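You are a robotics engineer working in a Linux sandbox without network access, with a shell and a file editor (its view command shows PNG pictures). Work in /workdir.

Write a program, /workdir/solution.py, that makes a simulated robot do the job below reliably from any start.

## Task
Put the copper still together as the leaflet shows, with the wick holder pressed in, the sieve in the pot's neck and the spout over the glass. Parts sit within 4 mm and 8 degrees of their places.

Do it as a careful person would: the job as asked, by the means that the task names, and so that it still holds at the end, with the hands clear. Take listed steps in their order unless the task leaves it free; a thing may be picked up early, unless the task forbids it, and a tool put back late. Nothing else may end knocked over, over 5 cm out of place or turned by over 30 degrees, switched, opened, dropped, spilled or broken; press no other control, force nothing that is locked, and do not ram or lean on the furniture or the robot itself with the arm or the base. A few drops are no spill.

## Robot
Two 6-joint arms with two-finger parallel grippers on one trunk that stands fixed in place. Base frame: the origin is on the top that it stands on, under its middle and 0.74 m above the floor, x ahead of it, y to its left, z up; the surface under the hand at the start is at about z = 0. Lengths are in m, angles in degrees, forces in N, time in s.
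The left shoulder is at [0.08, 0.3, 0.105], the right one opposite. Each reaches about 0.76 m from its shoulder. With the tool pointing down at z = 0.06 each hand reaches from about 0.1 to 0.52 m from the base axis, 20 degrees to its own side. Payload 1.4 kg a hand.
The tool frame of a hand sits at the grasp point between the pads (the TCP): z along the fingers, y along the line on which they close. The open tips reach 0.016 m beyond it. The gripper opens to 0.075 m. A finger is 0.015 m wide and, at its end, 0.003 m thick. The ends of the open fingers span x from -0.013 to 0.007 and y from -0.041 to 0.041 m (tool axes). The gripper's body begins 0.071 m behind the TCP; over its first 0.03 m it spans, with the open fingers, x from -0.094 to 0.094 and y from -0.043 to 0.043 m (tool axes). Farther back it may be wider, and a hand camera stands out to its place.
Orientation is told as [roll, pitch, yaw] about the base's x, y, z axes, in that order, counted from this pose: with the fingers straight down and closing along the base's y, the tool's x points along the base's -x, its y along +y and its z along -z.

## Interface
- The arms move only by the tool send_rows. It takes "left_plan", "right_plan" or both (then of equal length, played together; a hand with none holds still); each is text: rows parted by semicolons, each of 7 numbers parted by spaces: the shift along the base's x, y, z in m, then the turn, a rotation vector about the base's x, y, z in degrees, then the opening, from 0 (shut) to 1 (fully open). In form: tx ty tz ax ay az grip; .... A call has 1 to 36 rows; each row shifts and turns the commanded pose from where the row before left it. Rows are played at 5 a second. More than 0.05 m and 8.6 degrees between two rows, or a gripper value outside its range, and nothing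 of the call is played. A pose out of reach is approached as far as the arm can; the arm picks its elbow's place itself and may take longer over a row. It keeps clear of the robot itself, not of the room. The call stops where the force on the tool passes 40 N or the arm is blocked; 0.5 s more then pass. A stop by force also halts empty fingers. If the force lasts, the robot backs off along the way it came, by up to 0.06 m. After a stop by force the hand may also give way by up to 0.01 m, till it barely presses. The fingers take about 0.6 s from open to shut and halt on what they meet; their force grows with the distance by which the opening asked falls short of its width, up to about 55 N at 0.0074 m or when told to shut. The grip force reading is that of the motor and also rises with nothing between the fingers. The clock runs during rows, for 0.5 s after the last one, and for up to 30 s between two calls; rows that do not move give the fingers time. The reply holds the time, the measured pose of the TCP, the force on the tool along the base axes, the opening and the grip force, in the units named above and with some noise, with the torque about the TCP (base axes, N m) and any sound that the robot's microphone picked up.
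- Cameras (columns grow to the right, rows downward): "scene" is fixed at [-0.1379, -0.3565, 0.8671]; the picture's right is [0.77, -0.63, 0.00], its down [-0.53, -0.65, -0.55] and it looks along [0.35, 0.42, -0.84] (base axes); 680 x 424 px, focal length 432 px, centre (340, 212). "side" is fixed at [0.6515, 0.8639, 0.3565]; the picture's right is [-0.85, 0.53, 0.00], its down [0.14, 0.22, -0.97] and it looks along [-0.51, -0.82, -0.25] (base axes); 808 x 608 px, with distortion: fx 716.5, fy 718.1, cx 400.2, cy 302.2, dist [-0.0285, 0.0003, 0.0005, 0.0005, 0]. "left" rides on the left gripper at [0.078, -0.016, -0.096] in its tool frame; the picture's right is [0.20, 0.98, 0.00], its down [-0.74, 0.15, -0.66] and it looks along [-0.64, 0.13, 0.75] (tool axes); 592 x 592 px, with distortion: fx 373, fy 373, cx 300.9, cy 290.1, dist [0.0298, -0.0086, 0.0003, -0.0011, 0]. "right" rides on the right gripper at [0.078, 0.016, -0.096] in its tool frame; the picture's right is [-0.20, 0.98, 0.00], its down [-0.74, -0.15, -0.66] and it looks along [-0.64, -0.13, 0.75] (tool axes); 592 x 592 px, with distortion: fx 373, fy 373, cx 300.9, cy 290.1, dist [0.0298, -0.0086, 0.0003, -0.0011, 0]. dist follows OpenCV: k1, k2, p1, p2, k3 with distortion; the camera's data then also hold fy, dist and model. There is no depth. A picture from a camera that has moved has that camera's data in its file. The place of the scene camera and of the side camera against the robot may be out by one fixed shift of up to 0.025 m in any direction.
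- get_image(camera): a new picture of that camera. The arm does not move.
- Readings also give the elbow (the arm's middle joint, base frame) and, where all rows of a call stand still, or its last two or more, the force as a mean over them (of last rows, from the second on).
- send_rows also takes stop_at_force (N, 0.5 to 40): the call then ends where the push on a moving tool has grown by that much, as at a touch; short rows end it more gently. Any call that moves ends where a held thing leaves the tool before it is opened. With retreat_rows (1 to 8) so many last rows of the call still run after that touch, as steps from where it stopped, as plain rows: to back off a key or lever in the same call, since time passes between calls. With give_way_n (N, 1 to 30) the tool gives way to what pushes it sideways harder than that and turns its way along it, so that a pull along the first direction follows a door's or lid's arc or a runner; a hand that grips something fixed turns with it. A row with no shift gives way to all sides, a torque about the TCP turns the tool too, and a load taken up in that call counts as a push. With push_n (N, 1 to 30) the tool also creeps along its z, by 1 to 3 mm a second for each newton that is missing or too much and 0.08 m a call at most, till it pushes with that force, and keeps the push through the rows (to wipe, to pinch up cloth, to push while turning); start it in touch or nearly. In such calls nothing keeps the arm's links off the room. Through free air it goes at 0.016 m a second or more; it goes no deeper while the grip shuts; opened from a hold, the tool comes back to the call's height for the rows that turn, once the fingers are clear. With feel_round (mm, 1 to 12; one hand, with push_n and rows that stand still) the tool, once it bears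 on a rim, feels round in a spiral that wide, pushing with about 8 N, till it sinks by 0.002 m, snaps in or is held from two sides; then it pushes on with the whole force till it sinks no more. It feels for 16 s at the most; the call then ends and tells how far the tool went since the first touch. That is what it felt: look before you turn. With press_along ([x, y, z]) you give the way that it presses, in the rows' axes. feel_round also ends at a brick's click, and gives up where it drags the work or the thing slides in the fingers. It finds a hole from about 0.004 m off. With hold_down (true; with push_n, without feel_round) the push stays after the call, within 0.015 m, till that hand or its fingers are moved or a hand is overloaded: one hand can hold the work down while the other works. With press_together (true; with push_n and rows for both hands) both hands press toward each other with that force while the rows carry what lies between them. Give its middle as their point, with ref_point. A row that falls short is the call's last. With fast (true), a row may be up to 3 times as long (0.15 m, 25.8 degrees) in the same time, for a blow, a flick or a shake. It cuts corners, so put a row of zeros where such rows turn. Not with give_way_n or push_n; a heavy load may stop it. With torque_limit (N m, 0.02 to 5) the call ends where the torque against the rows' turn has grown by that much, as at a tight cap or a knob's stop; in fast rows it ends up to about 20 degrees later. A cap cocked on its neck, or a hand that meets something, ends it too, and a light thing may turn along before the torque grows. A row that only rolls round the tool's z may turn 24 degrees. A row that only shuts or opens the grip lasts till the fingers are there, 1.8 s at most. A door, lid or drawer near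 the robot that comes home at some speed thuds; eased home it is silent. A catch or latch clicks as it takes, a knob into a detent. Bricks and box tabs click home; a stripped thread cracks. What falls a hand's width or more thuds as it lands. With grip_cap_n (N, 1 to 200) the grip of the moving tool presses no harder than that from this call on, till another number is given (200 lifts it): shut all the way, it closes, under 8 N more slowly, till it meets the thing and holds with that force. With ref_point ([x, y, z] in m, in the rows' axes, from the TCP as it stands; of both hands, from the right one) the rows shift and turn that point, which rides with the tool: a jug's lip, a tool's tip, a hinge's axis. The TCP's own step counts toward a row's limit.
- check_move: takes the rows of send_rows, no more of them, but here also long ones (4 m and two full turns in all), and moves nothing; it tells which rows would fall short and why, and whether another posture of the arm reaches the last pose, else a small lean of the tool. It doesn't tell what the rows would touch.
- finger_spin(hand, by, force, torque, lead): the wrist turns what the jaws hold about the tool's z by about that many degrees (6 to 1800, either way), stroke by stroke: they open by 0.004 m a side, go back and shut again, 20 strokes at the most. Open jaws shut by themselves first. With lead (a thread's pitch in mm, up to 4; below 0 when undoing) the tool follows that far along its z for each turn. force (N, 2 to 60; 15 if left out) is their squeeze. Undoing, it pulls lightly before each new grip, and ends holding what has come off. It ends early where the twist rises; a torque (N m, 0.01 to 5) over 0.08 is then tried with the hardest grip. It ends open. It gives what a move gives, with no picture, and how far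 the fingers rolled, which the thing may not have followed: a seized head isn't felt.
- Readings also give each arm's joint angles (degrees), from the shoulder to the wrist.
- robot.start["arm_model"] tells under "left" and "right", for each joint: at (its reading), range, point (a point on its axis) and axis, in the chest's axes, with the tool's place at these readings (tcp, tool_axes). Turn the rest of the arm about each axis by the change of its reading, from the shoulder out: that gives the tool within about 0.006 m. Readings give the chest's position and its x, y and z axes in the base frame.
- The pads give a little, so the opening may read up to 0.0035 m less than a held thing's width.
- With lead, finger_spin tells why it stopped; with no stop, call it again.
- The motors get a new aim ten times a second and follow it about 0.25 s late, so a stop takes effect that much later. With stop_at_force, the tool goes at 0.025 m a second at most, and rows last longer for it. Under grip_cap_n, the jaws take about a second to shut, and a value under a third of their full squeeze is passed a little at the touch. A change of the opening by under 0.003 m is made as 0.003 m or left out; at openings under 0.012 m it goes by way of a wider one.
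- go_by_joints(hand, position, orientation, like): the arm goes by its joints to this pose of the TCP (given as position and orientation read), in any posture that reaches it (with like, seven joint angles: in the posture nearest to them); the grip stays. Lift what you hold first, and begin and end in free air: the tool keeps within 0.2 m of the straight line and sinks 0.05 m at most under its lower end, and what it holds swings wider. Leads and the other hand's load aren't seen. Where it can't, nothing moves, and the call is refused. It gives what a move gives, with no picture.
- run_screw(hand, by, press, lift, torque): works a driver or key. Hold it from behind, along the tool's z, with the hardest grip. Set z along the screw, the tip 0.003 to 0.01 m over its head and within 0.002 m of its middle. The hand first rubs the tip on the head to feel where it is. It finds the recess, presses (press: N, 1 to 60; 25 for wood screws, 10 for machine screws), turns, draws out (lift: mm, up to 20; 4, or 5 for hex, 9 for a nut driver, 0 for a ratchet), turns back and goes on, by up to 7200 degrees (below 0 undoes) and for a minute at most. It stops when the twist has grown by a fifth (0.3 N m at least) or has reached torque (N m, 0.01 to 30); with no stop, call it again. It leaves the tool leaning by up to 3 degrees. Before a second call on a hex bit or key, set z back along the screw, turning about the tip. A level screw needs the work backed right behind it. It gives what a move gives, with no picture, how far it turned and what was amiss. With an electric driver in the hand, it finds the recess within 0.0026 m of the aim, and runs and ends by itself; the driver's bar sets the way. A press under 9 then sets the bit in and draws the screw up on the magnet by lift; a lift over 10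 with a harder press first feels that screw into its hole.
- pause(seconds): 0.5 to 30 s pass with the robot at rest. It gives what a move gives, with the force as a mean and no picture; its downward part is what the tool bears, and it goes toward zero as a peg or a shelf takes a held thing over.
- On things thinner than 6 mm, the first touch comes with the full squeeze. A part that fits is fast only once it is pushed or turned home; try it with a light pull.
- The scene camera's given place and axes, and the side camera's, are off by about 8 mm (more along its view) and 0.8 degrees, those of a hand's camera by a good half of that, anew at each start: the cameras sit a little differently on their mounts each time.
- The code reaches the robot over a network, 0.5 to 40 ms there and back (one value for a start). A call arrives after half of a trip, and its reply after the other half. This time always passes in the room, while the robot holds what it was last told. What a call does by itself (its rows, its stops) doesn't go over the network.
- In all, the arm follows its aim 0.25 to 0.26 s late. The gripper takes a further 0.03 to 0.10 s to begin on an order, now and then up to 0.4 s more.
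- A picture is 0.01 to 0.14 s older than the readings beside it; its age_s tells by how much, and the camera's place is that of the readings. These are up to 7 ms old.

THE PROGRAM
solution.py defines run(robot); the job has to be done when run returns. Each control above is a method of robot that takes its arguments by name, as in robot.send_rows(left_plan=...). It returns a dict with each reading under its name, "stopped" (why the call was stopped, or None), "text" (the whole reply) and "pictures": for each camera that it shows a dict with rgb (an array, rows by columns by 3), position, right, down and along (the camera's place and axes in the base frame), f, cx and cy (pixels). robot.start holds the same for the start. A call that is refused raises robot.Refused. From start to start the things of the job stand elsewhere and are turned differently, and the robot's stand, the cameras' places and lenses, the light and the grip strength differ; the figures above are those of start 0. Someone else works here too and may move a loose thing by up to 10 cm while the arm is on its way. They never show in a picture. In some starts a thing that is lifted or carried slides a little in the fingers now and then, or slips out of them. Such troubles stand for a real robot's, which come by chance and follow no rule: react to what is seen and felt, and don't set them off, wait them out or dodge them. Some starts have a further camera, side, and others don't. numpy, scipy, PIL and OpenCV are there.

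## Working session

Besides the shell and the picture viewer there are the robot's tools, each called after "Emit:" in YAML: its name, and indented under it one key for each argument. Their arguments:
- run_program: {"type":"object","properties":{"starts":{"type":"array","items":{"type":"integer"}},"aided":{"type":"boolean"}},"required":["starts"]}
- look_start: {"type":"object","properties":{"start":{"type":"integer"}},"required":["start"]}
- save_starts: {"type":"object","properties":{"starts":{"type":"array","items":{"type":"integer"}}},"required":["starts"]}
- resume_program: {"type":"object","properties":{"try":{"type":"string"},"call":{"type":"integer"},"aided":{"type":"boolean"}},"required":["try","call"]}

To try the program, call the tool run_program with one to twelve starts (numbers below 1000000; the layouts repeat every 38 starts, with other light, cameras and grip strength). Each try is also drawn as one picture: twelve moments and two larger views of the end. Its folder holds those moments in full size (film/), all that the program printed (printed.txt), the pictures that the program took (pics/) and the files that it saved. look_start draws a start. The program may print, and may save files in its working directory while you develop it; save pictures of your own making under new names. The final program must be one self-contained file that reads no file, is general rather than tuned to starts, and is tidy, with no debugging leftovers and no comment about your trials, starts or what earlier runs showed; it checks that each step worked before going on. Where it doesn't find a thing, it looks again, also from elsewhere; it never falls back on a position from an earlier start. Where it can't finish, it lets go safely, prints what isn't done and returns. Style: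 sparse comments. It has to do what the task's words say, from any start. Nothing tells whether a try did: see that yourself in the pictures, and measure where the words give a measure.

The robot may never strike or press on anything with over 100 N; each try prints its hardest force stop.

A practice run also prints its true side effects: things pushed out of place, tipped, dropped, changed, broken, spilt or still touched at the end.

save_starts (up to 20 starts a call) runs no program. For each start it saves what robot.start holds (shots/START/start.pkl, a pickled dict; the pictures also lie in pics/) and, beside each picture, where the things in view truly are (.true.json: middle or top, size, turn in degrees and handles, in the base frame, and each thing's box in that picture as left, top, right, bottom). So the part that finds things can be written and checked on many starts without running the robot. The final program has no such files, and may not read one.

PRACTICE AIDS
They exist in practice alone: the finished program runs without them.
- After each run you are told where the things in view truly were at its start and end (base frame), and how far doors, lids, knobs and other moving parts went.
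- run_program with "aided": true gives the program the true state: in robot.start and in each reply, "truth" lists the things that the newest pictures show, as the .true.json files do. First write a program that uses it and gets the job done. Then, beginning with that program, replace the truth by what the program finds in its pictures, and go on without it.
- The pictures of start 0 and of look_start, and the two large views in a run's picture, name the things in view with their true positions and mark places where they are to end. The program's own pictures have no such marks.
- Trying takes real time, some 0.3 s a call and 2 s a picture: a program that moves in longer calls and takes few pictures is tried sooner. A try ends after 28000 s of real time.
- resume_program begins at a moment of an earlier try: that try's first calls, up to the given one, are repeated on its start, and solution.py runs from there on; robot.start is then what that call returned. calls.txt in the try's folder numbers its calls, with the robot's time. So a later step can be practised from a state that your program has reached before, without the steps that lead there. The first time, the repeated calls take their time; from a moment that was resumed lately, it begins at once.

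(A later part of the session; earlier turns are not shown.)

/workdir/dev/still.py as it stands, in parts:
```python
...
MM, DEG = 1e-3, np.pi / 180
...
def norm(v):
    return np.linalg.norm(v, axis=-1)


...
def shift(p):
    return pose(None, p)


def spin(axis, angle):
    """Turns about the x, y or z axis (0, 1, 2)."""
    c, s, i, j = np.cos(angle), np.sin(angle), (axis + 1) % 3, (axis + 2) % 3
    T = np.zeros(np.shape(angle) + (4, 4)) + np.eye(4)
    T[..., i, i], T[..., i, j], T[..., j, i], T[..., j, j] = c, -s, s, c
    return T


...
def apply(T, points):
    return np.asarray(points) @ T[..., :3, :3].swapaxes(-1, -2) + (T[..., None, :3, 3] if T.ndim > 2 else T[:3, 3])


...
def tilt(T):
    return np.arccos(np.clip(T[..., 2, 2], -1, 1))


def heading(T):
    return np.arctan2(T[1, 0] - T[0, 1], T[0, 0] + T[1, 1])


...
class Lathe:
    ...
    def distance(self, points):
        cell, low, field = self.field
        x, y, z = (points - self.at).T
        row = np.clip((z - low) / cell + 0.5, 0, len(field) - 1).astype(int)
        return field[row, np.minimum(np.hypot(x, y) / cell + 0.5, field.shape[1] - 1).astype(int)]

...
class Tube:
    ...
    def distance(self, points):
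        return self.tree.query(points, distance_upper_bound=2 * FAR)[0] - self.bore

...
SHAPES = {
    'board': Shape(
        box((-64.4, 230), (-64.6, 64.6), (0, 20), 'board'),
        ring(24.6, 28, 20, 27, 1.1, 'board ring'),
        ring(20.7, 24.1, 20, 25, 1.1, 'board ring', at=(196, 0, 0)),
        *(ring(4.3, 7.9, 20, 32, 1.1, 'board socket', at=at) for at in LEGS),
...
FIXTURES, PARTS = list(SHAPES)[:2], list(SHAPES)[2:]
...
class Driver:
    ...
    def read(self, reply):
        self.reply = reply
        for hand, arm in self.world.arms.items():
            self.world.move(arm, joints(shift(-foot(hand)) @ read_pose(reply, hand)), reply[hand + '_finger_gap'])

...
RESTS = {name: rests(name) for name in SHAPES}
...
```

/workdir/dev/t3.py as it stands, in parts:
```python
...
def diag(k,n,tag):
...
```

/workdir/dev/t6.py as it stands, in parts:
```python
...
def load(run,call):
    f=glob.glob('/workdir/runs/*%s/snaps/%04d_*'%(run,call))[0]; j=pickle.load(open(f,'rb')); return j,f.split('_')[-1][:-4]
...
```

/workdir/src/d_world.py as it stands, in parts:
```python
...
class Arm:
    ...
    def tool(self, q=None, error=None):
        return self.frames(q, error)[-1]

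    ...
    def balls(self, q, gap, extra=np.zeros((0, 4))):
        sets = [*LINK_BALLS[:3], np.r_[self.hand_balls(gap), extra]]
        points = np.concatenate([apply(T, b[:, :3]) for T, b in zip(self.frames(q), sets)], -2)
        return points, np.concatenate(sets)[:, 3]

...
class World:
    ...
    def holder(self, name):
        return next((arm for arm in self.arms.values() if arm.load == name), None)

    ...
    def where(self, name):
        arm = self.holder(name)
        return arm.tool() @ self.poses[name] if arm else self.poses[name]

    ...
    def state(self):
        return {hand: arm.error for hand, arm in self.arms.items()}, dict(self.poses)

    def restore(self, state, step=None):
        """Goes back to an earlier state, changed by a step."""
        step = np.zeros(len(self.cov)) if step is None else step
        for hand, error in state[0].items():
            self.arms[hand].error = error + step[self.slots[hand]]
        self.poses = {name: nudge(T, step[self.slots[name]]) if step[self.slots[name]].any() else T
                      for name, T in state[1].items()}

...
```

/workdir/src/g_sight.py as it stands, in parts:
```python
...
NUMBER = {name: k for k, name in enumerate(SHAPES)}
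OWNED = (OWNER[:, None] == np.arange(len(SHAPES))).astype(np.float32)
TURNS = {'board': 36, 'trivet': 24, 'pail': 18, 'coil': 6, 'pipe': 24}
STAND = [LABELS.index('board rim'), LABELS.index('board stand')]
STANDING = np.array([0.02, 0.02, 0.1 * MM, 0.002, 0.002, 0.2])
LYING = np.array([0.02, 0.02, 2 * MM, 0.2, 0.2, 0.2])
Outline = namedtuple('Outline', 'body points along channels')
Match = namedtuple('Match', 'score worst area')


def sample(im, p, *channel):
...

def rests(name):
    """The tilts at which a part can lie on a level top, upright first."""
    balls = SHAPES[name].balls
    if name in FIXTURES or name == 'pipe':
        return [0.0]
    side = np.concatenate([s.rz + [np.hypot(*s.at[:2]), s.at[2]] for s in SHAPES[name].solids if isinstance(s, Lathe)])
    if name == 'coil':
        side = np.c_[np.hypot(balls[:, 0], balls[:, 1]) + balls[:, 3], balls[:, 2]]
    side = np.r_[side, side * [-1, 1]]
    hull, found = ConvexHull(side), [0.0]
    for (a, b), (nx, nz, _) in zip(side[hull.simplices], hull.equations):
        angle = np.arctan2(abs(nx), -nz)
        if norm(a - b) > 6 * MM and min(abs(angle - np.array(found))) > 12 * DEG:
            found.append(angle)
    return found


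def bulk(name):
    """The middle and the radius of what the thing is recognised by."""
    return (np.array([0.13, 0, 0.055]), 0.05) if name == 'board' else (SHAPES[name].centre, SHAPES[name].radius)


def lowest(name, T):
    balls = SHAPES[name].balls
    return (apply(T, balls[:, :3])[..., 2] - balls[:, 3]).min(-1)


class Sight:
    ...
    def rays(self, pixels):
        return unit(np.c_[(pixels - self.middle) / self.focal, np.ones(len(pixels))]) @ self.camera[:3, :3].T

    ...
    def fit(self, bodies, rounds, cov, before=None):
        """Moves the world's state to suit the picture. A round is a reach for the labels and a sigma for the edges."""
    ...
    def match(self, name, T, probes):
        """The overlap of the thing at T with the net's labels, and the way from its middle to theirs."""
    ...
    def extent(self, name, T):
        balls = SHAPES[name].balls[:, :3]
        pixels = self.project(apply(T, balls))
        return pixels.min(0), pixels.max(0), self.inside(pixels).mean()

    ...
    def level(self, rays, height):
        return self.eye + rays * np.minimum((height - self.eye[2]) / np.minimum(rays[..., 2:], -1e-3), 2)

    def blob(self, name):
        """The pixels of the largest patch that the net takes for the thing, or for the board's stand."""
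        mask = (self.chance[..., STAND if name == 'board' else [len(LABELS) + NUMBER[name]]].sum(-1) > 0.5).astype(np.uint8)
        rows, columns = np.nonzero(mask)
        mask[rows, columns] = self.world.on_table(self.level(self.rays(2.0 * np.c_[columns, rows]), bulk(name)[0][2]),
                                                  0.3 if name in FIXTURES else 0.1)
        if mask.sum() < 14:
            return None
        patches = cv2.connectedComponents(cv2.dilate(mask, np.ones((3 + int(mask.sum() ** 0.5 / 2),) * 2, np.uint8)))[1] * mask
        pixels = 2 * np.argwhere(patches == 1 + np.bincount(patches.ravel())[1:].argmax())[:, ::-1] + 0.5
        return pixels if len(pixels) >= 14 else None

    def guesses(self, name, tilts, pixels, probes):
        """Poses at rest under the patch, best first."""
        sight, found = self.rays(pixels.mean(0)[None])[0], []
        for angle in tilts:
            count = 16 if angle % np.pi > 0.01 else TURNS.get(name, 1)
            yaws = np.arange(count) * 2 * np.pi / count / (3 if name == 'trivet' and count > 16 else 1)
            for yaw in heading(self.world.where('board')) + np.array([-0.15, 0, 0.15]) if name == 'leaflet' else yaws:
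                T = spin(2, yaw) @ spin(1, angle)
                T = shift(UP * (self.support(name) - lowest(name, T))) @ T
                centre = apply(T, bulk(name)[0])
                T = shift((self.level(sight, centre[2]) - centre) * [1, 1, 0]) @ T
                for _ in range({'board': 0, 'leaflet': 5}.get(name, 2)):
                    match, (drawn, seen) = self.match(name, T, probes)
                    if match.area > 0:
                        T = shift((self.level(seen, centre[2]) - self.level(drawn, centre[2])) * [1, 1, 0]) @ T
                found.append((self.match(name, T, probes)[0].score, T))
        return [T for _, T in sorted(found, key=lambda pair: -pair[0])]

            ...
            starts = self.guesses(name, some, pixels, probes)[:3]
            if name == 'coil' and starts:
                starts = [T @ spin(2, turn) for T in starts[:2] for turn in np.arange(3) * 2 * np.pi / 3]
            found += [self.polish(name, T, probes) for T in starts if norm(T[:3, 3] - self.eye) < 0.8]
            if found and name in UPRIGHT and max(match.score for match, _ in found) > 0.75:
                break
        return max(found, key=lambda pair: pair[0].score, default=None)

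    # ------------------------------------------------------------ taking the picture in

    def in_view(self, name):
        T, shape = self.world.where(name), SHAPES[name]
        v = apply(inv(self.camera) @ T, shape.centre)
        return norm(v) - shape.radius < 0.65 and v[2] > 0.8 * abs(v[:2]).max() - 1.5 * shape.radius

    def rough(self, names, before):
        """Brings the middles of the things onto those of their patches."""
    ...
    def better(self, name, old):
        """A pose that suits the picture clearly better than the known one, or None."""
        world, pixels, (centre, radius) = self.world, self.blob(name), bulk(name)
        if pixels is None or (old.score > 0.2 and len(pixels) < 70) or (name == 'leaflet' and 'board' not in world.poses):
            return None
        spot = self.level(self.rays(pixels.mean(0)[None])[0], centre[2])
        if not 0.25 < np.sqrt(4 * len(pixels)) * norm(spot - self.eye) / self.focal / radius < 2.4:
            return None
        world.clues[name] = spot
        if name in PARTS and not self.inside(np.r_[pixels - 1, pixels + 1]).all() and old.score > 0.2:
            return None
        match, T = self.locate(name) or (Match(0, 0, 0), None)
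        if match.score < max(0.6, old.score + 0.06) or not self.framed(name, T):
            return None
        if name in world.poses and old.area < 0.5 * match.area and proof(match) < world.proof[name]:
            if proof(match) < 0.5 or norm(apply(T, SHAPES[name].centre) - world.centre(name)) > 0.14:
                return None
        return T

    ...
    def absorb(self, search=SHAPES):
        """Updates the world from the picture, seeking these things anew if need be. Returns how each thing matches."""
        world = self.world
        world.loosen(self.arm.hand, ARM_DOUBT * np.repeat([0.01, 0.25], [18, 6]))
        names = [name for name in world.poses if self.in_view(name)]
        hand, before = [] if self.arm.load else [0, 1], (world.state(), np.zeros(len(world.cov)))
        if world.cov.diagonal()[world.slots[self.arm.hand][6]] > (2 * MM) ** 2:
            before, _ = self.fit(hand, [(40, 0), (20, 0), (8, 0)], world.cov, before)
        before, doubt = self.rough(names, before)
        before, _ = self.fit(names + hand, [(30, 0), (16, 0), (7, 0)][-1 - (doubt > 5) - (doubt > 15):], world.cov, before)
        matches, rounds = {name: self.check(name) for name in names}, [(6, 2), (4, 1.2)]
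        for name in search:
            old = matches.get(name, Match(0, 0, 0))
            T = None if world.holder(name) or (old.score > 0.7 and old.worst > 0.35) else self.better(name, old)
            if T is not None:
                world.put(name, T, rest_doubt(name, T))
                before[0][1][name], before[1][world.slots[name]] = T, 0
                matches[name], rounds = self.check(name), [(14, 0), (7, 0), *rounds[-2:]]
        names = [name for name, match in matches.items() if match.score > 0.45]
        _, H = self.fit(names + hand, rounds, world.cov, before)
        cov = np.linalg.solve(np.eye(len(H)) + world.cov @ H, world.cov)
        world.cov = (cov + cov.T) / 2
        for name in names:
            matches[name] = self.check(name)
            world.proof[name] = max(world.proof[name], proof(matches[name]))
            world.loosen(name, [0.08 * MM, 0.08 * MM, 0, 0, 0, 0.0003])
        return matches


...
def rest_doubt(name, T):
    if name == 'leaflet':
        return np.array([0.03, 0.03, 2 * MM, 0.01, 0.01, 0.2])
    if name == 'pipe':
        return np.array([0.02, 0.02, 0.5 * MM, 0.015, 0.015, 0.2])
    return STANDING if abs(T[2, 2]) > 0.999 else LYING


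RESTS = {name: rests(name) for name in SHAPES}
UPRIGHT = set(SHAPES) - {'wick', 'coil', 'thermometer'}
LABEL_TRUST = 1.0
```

View /workdir/tmp/a.jpg

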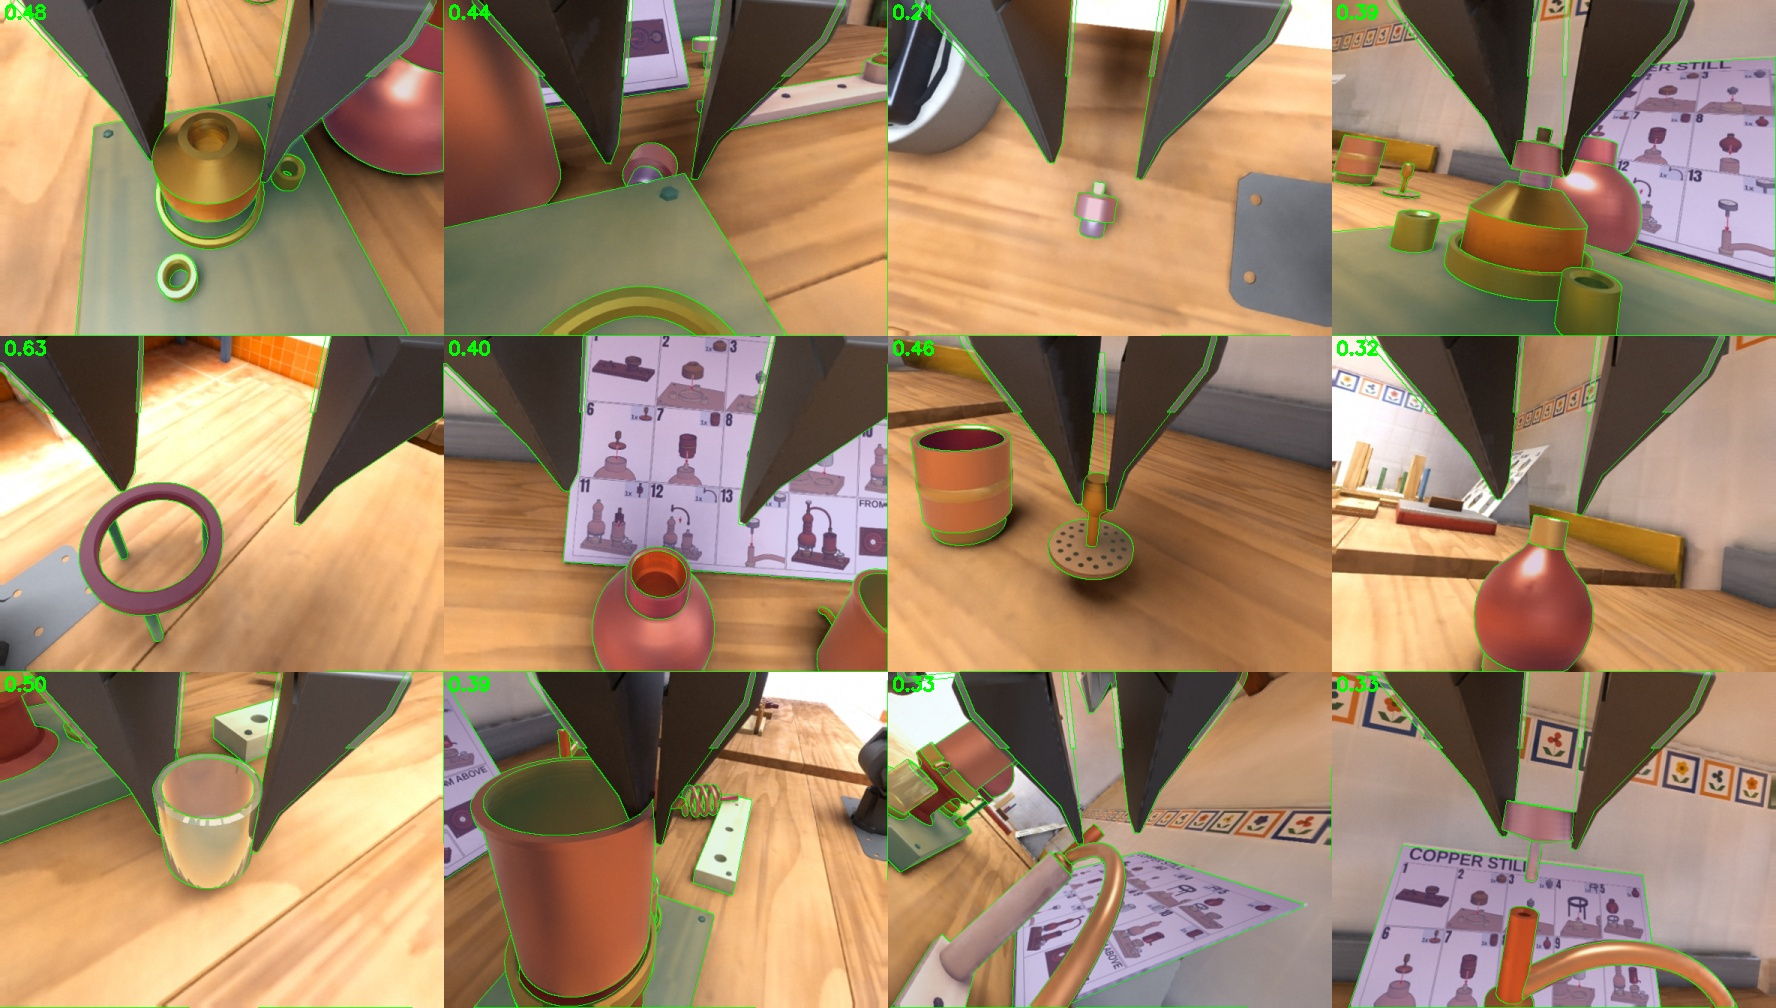

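```bash
cd /workdir/dev; (nohup python3 jlabel.py '023_*' '022_*' > ../tmp/jl.log 2>&1 &); sleep 1; tail -1 ../tmp/t3.log
```

```text
12000 0.63 0.7006
```

```bash
cd /workdir/dev; python3 - <<'E'
from truth import *
import pickle
for n in PARTS:
    # centre of mass by voxel sampling, then the stable tilts
    S=SHAPES[n]; g=np.random.default_rng(0).uniform(S.low,S.high,(200000,3)); c=g[S.distance(g)<0].mean(0)
    a=np.arange(0,181)*DEG; R=spin(1,a)@spin(2,{'trivet':-30*DEG,'pail':np.pi}.get(n,0.))
    b=np.concatenate([s.balls(1*MM) for s in S.solids]); h=-(apply(R,b[:,:3]-c)[...,2]-b[:,3]).min(-1)*1e3
    hp=np.r_[1e9,h,1e9]; k=[i for i in range(181) if hp[i+1]<hp[i] and hp[i+1]<=hp[i+2]]
    def barrier(i):
        out=[]
        for d in(-1,1):
            j=i
            while 0<=j+d<=180 and h[j+d]>=h[j]: j+=d
            if j!=i: out.append(h[j]-h[i])
        return min(out)
    print(n,(c*1e3).round(1),[(i,round(barrier(i),1)) for i in k],[round(x/DEG) for x in RESTS[n]])
P=pickle.load(open('../data/poses.pkl','rb'))
for n in PARTS: print(n,sorted({round(tilt(P[k][n])/DEG) for k in P if n in P[k]}))
E
```

```text
burner [-0.  -0.1 12.6] [(0, np.float64(14.0)), (90, np.float64(0.8)), (137, np.float64(0.2)), (180, np.float64(3.8))] [0, 180, 90, 136]
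wick [-0.  -0.  13.3] [(0, np.float64(1.1)), (62, np.float64(0.1)), (90, np.float64(0.7)), (137, np.float64(0.3)), (180, np.float64(0.3))] [0, 90, 137, 180, 61]
trivet [ 0.3 -0.1 56. ] [(0, np.float64(4.9)), (68, np.float64(5.5)), (180, np.float64(37.3))] [0, 90, 180]
pot [ 0.  -0.1 35.6] [(0, np.float64(15.8)), (66, np.float64(0.0)), (75, np.float64(0.0)), (85, np.float64(0.0)), (118, np.float64(3.4)), (180, np.float64(5.1))] [0, 180, 118, 98, 42, 65, 84]
sieve [-0.   0.  11.2] [(0, np.float64(11.5)), (113, np.float64(8.0)), (180, np.float64(0.5))] [0, 180, 113]
column [ 0.  -0.  28.7] [(0, np.float64(5.9)), (90, np.float64(10.5)), (180, np.float64(8.8))] [0, 89, 180, 71]
dome [-0.  -0.  28.9] [(0, np.float64(5.7)), (67, np.float64(0.0)), (73, np.float64(0.1)), (86, np.float64(0.1)), (100, np.float64(0.1)), (116, np.float64(0.5)), (180, np.float64(1.0))] [0, 180, 100, 117, 67, 86]
glass [ 0.  -0.1 16. ] [(0, np.float64(9.0)), (89, np.float64(5.4)), (180, np.float64(7.3))] [0, 180, 89]
pail [ 0.4 -0.4 35.4] [(0, np.float64(14.3)), (89, np.float64(12.7)), (180, np.float64(11.9))] [0, 89, 180]
coil [ 0.8 -0.9 67.9] [(0, np.float64(0.1)), (90, np.float64(30.5)), (180, np.float64(0.9))] [0, 180, 112, 62, 90]
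pipe [68.2  0.  84.4] [(0, np.float64(22.6)), (164, np.float64(11.8))] [0]
thermometer [-0.  -0.  23.3] [(0, np.float64(0.1)), (56, np.float64(0.7)), (90, np.float64(0.6)), (180, np.float64(9.5))] [0, 90, 56, 180]
burner [0]
wick [47, 89, 90, 91]
trivet [0]
pot [0]
sieve [0]
column [0]
dome [0]
glass [0]
pail [0]
coil [90, 91]
pipe [0]
thermometer [0, 58, 59, 90, 180]
```

```bash
cd /workdir; python3 - <<'E'
s=open('src/g_sight.py').read()
a=s.index('def rests(name):'); b=s.index('def bulk(name):')
s=s[:a]+s[b:]
s=s.replace('''TURNS = {'board': 36, 'trivet': 24, 'pail': 18, 'coil': 6, 'pipe': 24}
''','''TURNS = {'board': 36, 'trivet': 24, 'pail': 18, 'pipe': 24}
TILTS = {'burner': (0, 90, 137, 180), 'wick': (90, 0, 62, 137), 'trivet': (0, 68, 180), 'pot': (0, 80, 118, 180),
         'sieve': (0, 113), 'column': (0, 90, 180), 'dome': (0, 80, 116), 'glass': (0, 90, 180), 'pail': (0, 90, 180),
         'coil': (90,), 'pipe': (0, 90), 'thermometer': (0, 57, 90, 180)}
ROLLS = {'trivet': (-30,), 'pail': (60, 120, 180, 240, 300), 'pipe': (90, -90)}
''')
s=s.replace('''LYING = np.array([0.02, 0.02, 2 * MM, 0.2, 0.2, 0.2])
''','''LYING = np.array([0.02, 0.02, 2 * MM, 0.2, 0.2, 0.2])
ANYHOW = np.array([0.02, 0.02, 0.02, 0.3, 0.3, 0.3])
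IN_HAND = np.r_[[1.5 * MM] * 3, [2 * DEG] * 3]
''')
s=s.replace('''Match = namedtuple('Match', 'score worst area')
''','''Match = namedtuple('Match', 'score worst area')
Find = namedtuple('Find', 'match pose doubt')
''')
s=s.replace('''def bulk(name):''','''def attitudes(name, tilts):
    return [spin(1, angle * DEG) @ spin(2, roll * DEG) for angle in tilts
            for roll in (ROLLS.get(name, (0,)) if angle % 180 else (0,))]


def bulk(name):''')
a=s.index('    def guesses('); b=s.index('    # ------------------------------------------------------------ taking the picture in')
s=s[:a]+'''    def guesses(self, name, tilts, floor, pixels, probes):
        """Poses under the patch, best first: at rest on a floor of that height, or else as far off as its size tells."""
        sight, found = self.rays(pixels.mean(0)[None])[0], []
        area = probes[2] @ probes[0][:, len(LABELS) + NUMBER[name]]
        for R in attitudes(name, tilts):
            count = TURNS.get(name, 1) if abs(R[2, 2]) > 0.999 else 16
            yaws = np.arange(count) * 2 * np.pi / count / (3 if name == 'trivet' and count > 16 else 1)
            for yaw in heading(self.world.where('board')) + np.array([-0.15, 0, 0.15]) if name == 'leaflet' else yaws:
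                T = spin(2, yaw) @ R
                T = shift(UP * ((floor or 0) - lowest(name, T))) @ T
                centre = apply(T, bulk(name)[0])
                T = shift((self.level(sight, centre[2]) - centre) * [1, 1, 0]) @ T
                for _ in range({'board': 0, 'leaflet': 5}.get(name, 2)):
                    match, (drawn, seen) = self.match(name, T, probes)
                    if match.area > 0 and floor is None:
                        T = shift(norm(apply(T, bulk(name)[0]) - self.eye) * (seen * np.sqrt(match.area / area) - drawn)) @ T
                    elif match.area > 0:
                        T = shift((self.level(seen, centre[2]) - self.level(drawn, centre[2])) * [1, 1, 0]) @ T
                found.append((self.match(name, T, probes)[0].score, T))
        found = [T for _, T in sorted(found, key=lambda pair: -pair[0]) if norm(T[:3, 3] - self.eye) < 0.8]
        if name == 'coil':
            return [T @ spin(2, turn) for T in found[:2] for turn in np.arange(3) * 2 * np.pi / 3]
        return found[:3]

    def polish(self, name, T, doubt, probes):
        """Fits the thing alone, from T on."""
        world, before = self.world, self.world.state()
        doubts = np.zeros(len(world.cov))
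        world.poses[name], doubts[world.slots[name]] = T, doubt
        low, high, _ = self.extent(name, world.where(name))
        self.fit([name], [(np.clip((high - low).max() / 6, 6, 30), 0), (6, 0)], np.diag(doubts ** 2))
        found = Find(self.match(name, world.where(name), probes)[0], world.poses[name], doubt)
        world.restore(before)
        return found

    def locate(self, name, pixels):
        """The pose that suits the patch best. Unlikely ones have to suit it clearly better."""
        window = (0 * self.size, self.size) if name in FIXTURES else (pixels.min(0), pixels.max(0))
        probes, best, tilts = self.probes(name, *window), Find(Match(0, 0, 0), None, None), TILTS.get(name, (0,))
        if name == 'pipe':
            ways = [((0,), 10.5 * MM, 0), ((90,), 0, 0.03)]
        else:
            ways = [(tilts, 0, 0)] if name in ('wick', 'thermometer') else [(tilts[:1], 0, 0), (tilts[1:], 0, 0.03)]
        if name in self.world.last_seen and name in PARTS:
            ways.append(({*tilts, 0, 30, 60, 150}, None, 0.04))
        for some, floor, margin in ways:
            if best.match.score > 0.88 - margin:
                break
            found = [self.polish(name, T, ANYHOW if floor is None else rest_doubt(name, T), probes)
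                     for T in self.guesses(name, some, floor, pixels, probes)]
            for find in sorted(found, key=lambda find: -find.match.score):
                if find.match.score > best.match.score + margin and lowest(name, find.pose) > -8 * MM:
                    best = find
                    break
        return best

    def regain(self, name):
        """Seeks the load anew between the fingers, in which it may have swung or slid."""
        world, down = self.world, -self.tool[2, :3] * [1, 0, 1]
        probes, pad = self.probes(name, 0 * self.size, self.size), shift(5 * MM * UP)
        starts = [shift(slid * down) @ pad @ spin(1, swung * DEG) @ inv(pad) @ world.poses[name]
                  for swung in range(-90, 91, 15) for slid in (0, 8 * MM, 16 * MM)]
        starts.sort(key=lambda T: -self.match(name, self.tool @ T, probes)[0].score)
        best = max((self.polish(name, T, 5 * IN_HAND * [1, 0.3, 1, 0.5, 1, 0.5], probes) for T in starts[:4]),
                   key=lambda find: find.match.score)
        return best if best.match.score > self.match(name, world.where(name), probes)[0].score + 0.05 else None

'''+s[b:]
s=s.replace('''        match, T = self.locate(name) or (Match(0, 0, 0), None)
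''','''        match, T, _ = found = self.locate(name, pixels)
''')
s=s.replace('''> 0.14:
                return None
        return T
''','''> 0.14:
                return None
        return found
''')
s=s.replace('''            T = None if world.holder(name) or (old.score > 0.7 and old.worst > 0.35) else self.better(name, old)
            if T is not None:
                world.put(name, T, rest_doubt(name, T))
                before[0][1][name], before[1][world.slots[name]] = T, 0
''','''            if (old.score > 0.75 and old.worst > 0.35) or world.holder(name) not in (None, self.arm):
                continue
            if found := self.regain(name) if world.holder(name) else self.better(name, old):
                world.put(name, found.pose, found.doubt)
                before[0][1][name], before[1][world.slots[name]] = found.pose, 0
''')
s=s.replace('''RESTS = {name: rests(name) for name in SHAPES}
UPRIGHT = set(SHAPES) - {'wick', 'coil', 'thermometer'}
''','')
s=s.replace('''    if name == 'pipe':
        return np.array([0.02, 0.02, 0.5 * MM, 0.015, 0.015, 0.2])''','''    if name == 'pipe' and T[2, 2] > 0.9:
        return np.array([0.02, 0.02, 0.5 * MM, 0.015, 0.015, 0.2])''')
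open('src/g_sight.py','w').write(s)
E
cat tmp/jl.log; tail -1 tmp/t3.log; cat dev/replay.py
```

```text
023_start114 91 qa 0.40 {'wick': 2} 57s
023_start116 53 qa 0.46 {'wick': 5, 'board': 1, 'burner': 1, 'column': 1, 'glass': 1} 32s
12500 0.66 0.7221
"""replay.py RUN[:count] ...: takes a run's pictures in again, from nothing"""
from wrap import *
import rv,sys
class Film:
    Refused=Exception
    def __init__(s): s.start=Fake().start
    def get_image(s,camera): return {'pictures':{camera:s.shot}}
def frames(d):
    if os.path.exists(d+'/log.pkl'):
        import label
        for l in label.shots(d): yield l['hand'],l['q'],l['gap'],l['pic'],l['truth']
    else:
        for k,f in enumerate(rv.files(d)):
            l=pickle.load(open(d+'/looks/%03d.pkl'%(k+1),'rb')); w=pickle.loads(l['before']); l['shot']['rgb']=cv2.imread(f)[:,:,::-1].copy()
            yield l['hand'],{h:a.q for h,a in w.arms.items()},{h:a.gap for h,a in w.arms.items()},l['shot'],l['truth']
def replay(d,count,verbose=False):
    j=Job(Film()); w=j.world; known={}; ims=[]; t0=time.process_time()
    for k,(hand,q,gap,shot,truth) in enumerate(frames(d)):
        if k>=count: break
        for h,a in w.arms.items(): w.move(a,q[h],gap[h])
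        j.robot.shot=shot; old=set(w.poses); m=j.look(w.arms[hand]); known.update({NAMES[t['name']]:t for t in truth or [] if t['name'] in NAMES})
        if verbose:
            builtins.print(k+1,hand[0],' '.join('%s%s:%.2f/%d'%('+'*(n not in old),n[:4],v.score,v.area) for n,v in m.items() if v.area>50),'LOST' if old-set(w.poses) else '',old-set(w.poses) or '')
            if k<9: ims.append(rv.draw(Sight(w,w.arms[hand],shot))[::-1,::-1].copy())
    lf=known.get('leaflet')
    builtins.print(d[-11:],'%.0fs'%(time.process_time()-t0),'missing',[n for n in SHAPES if n not in w.poses],'off',align(w,known),'leaf',lf and 'leaflet' in w.poses and (1e3*(w.poses['leaflet'][:2,3]-lf['centre'][:2])).round(),'pipe',errors(w,known.values(),['pipe']),flush=True)
    if ims: rv.mont.mont(ims,3,'/workdir/tmp/a.jpg',(592,448))
if __name__=='__main__':
    for a in sys.argv[1:]:
        a,_,c=a.partition(':'); replay(glob.glob('/workdir/runs/*'+a)[-1],int(c or 99),len(sys.argv)==2)
```

```bash
cd /workdir; grep -h "plan .* None" runs/023*/log.txt | awk '{print $2,$5}' | sort | uniq -c | awk '{printf "%s:%s(%s) ",$2,$3,$1}'; echo; grep -h -B3 -A3 "snap" runs/023_start124/log.txt | cut -c1-170; grep -n "wick" runs/023_start124/calls.txt | head -3; sleep 500; cat tmp/jl.log; tail -1 tmp/t3.log
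```

```text
burner:48(10) coil:19(1) coil:20(18) coil:21(2) column:1(1) column:47(3) column:48(7) dome:19(9) glass:39(2) glass:40(7) pail:6(6) pail:7(1) pail:74(14) pipe:1(1) pipe:10(12) pipe:11(2) pipe:12(3) pot:1(1) pot:48(8) pot:49(4) sieve:12(7) sieve:13(15) thermometer:1(1) thermometer:27(2) thermometer:29(7) thermometer:30(3) thermometer:31(2) trivet:12(10) wick:21(8) wick:22(11) wick:29(1) 
  press wick
  pic 31 c101 l 0.3s burn:0.23/5846 pot:0.22/866 wick:0.16/2349 | burn[-0.   0.1 -0. ]/0.0(0.0) wick[ 0.  -0.1  0. ]/0.0(0.0)
  pic 32 c103 l 0.3s burn:0.09/8751 pot:0.02/299 wick:0.38/3358 | burn[-0.   0.1 -0. ]/0.0(0.0) wick[ 0.  -0.1  0. ]/0.0(0.0)
   SOUND ['heard: snap']
  pic 33 c116 l 0.3s burn:0.21/6139 pot:0.22/1461 wick:0.12/2530 | burn[-0.   0.1 -0. ]/0.0(0.0) wick[ 0.  -0.   0.1]/0.0(0.0)
ADVANCE wick call 116 t 181 cpu 22
ADVANCE trivet call 116 t 181 cpu 22
023_start114 91 qa 0.40 {'wick': 2} 57s
023_start116 53 qa 0.46 {'wick': 5, 'board': 1, 'burner': 1, 'column': 1, 'glass': 1} 32s
023_start121 137 qa 0.38 {'leaflet': 6, 'thermometer': 11, 'pot': 1} 86s
023_start126 123 qa 0.40 {'leaflet': 1, 'pail': 1, 'thermometer': 1} 75s
023_start131 114 qa 0.36 {'wick': 3, 'pipe': 5, 'glass': 3, 'coil': 5, 'column': 6, 'leaflet': 7} 72s
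023_start134 92 qa 0.43 {'wick': 1} 55s
023_start142 124 qa 0.41 {'column': 2, 'thermometer': 1, 'board': 1} 80s
023_start148 97 qa 0.44 {'glass': 2, 'column': 1, 'thermometer': 3, 'leaflet': 1, 'pipe': 2} 63s
/022_start39 111 qa 0.39 {'coil': 1, 'leaflet': 2, 'column': 2, 'dome': 1, 'pipe': 2} 71s
14500 0.78 0.6227
```

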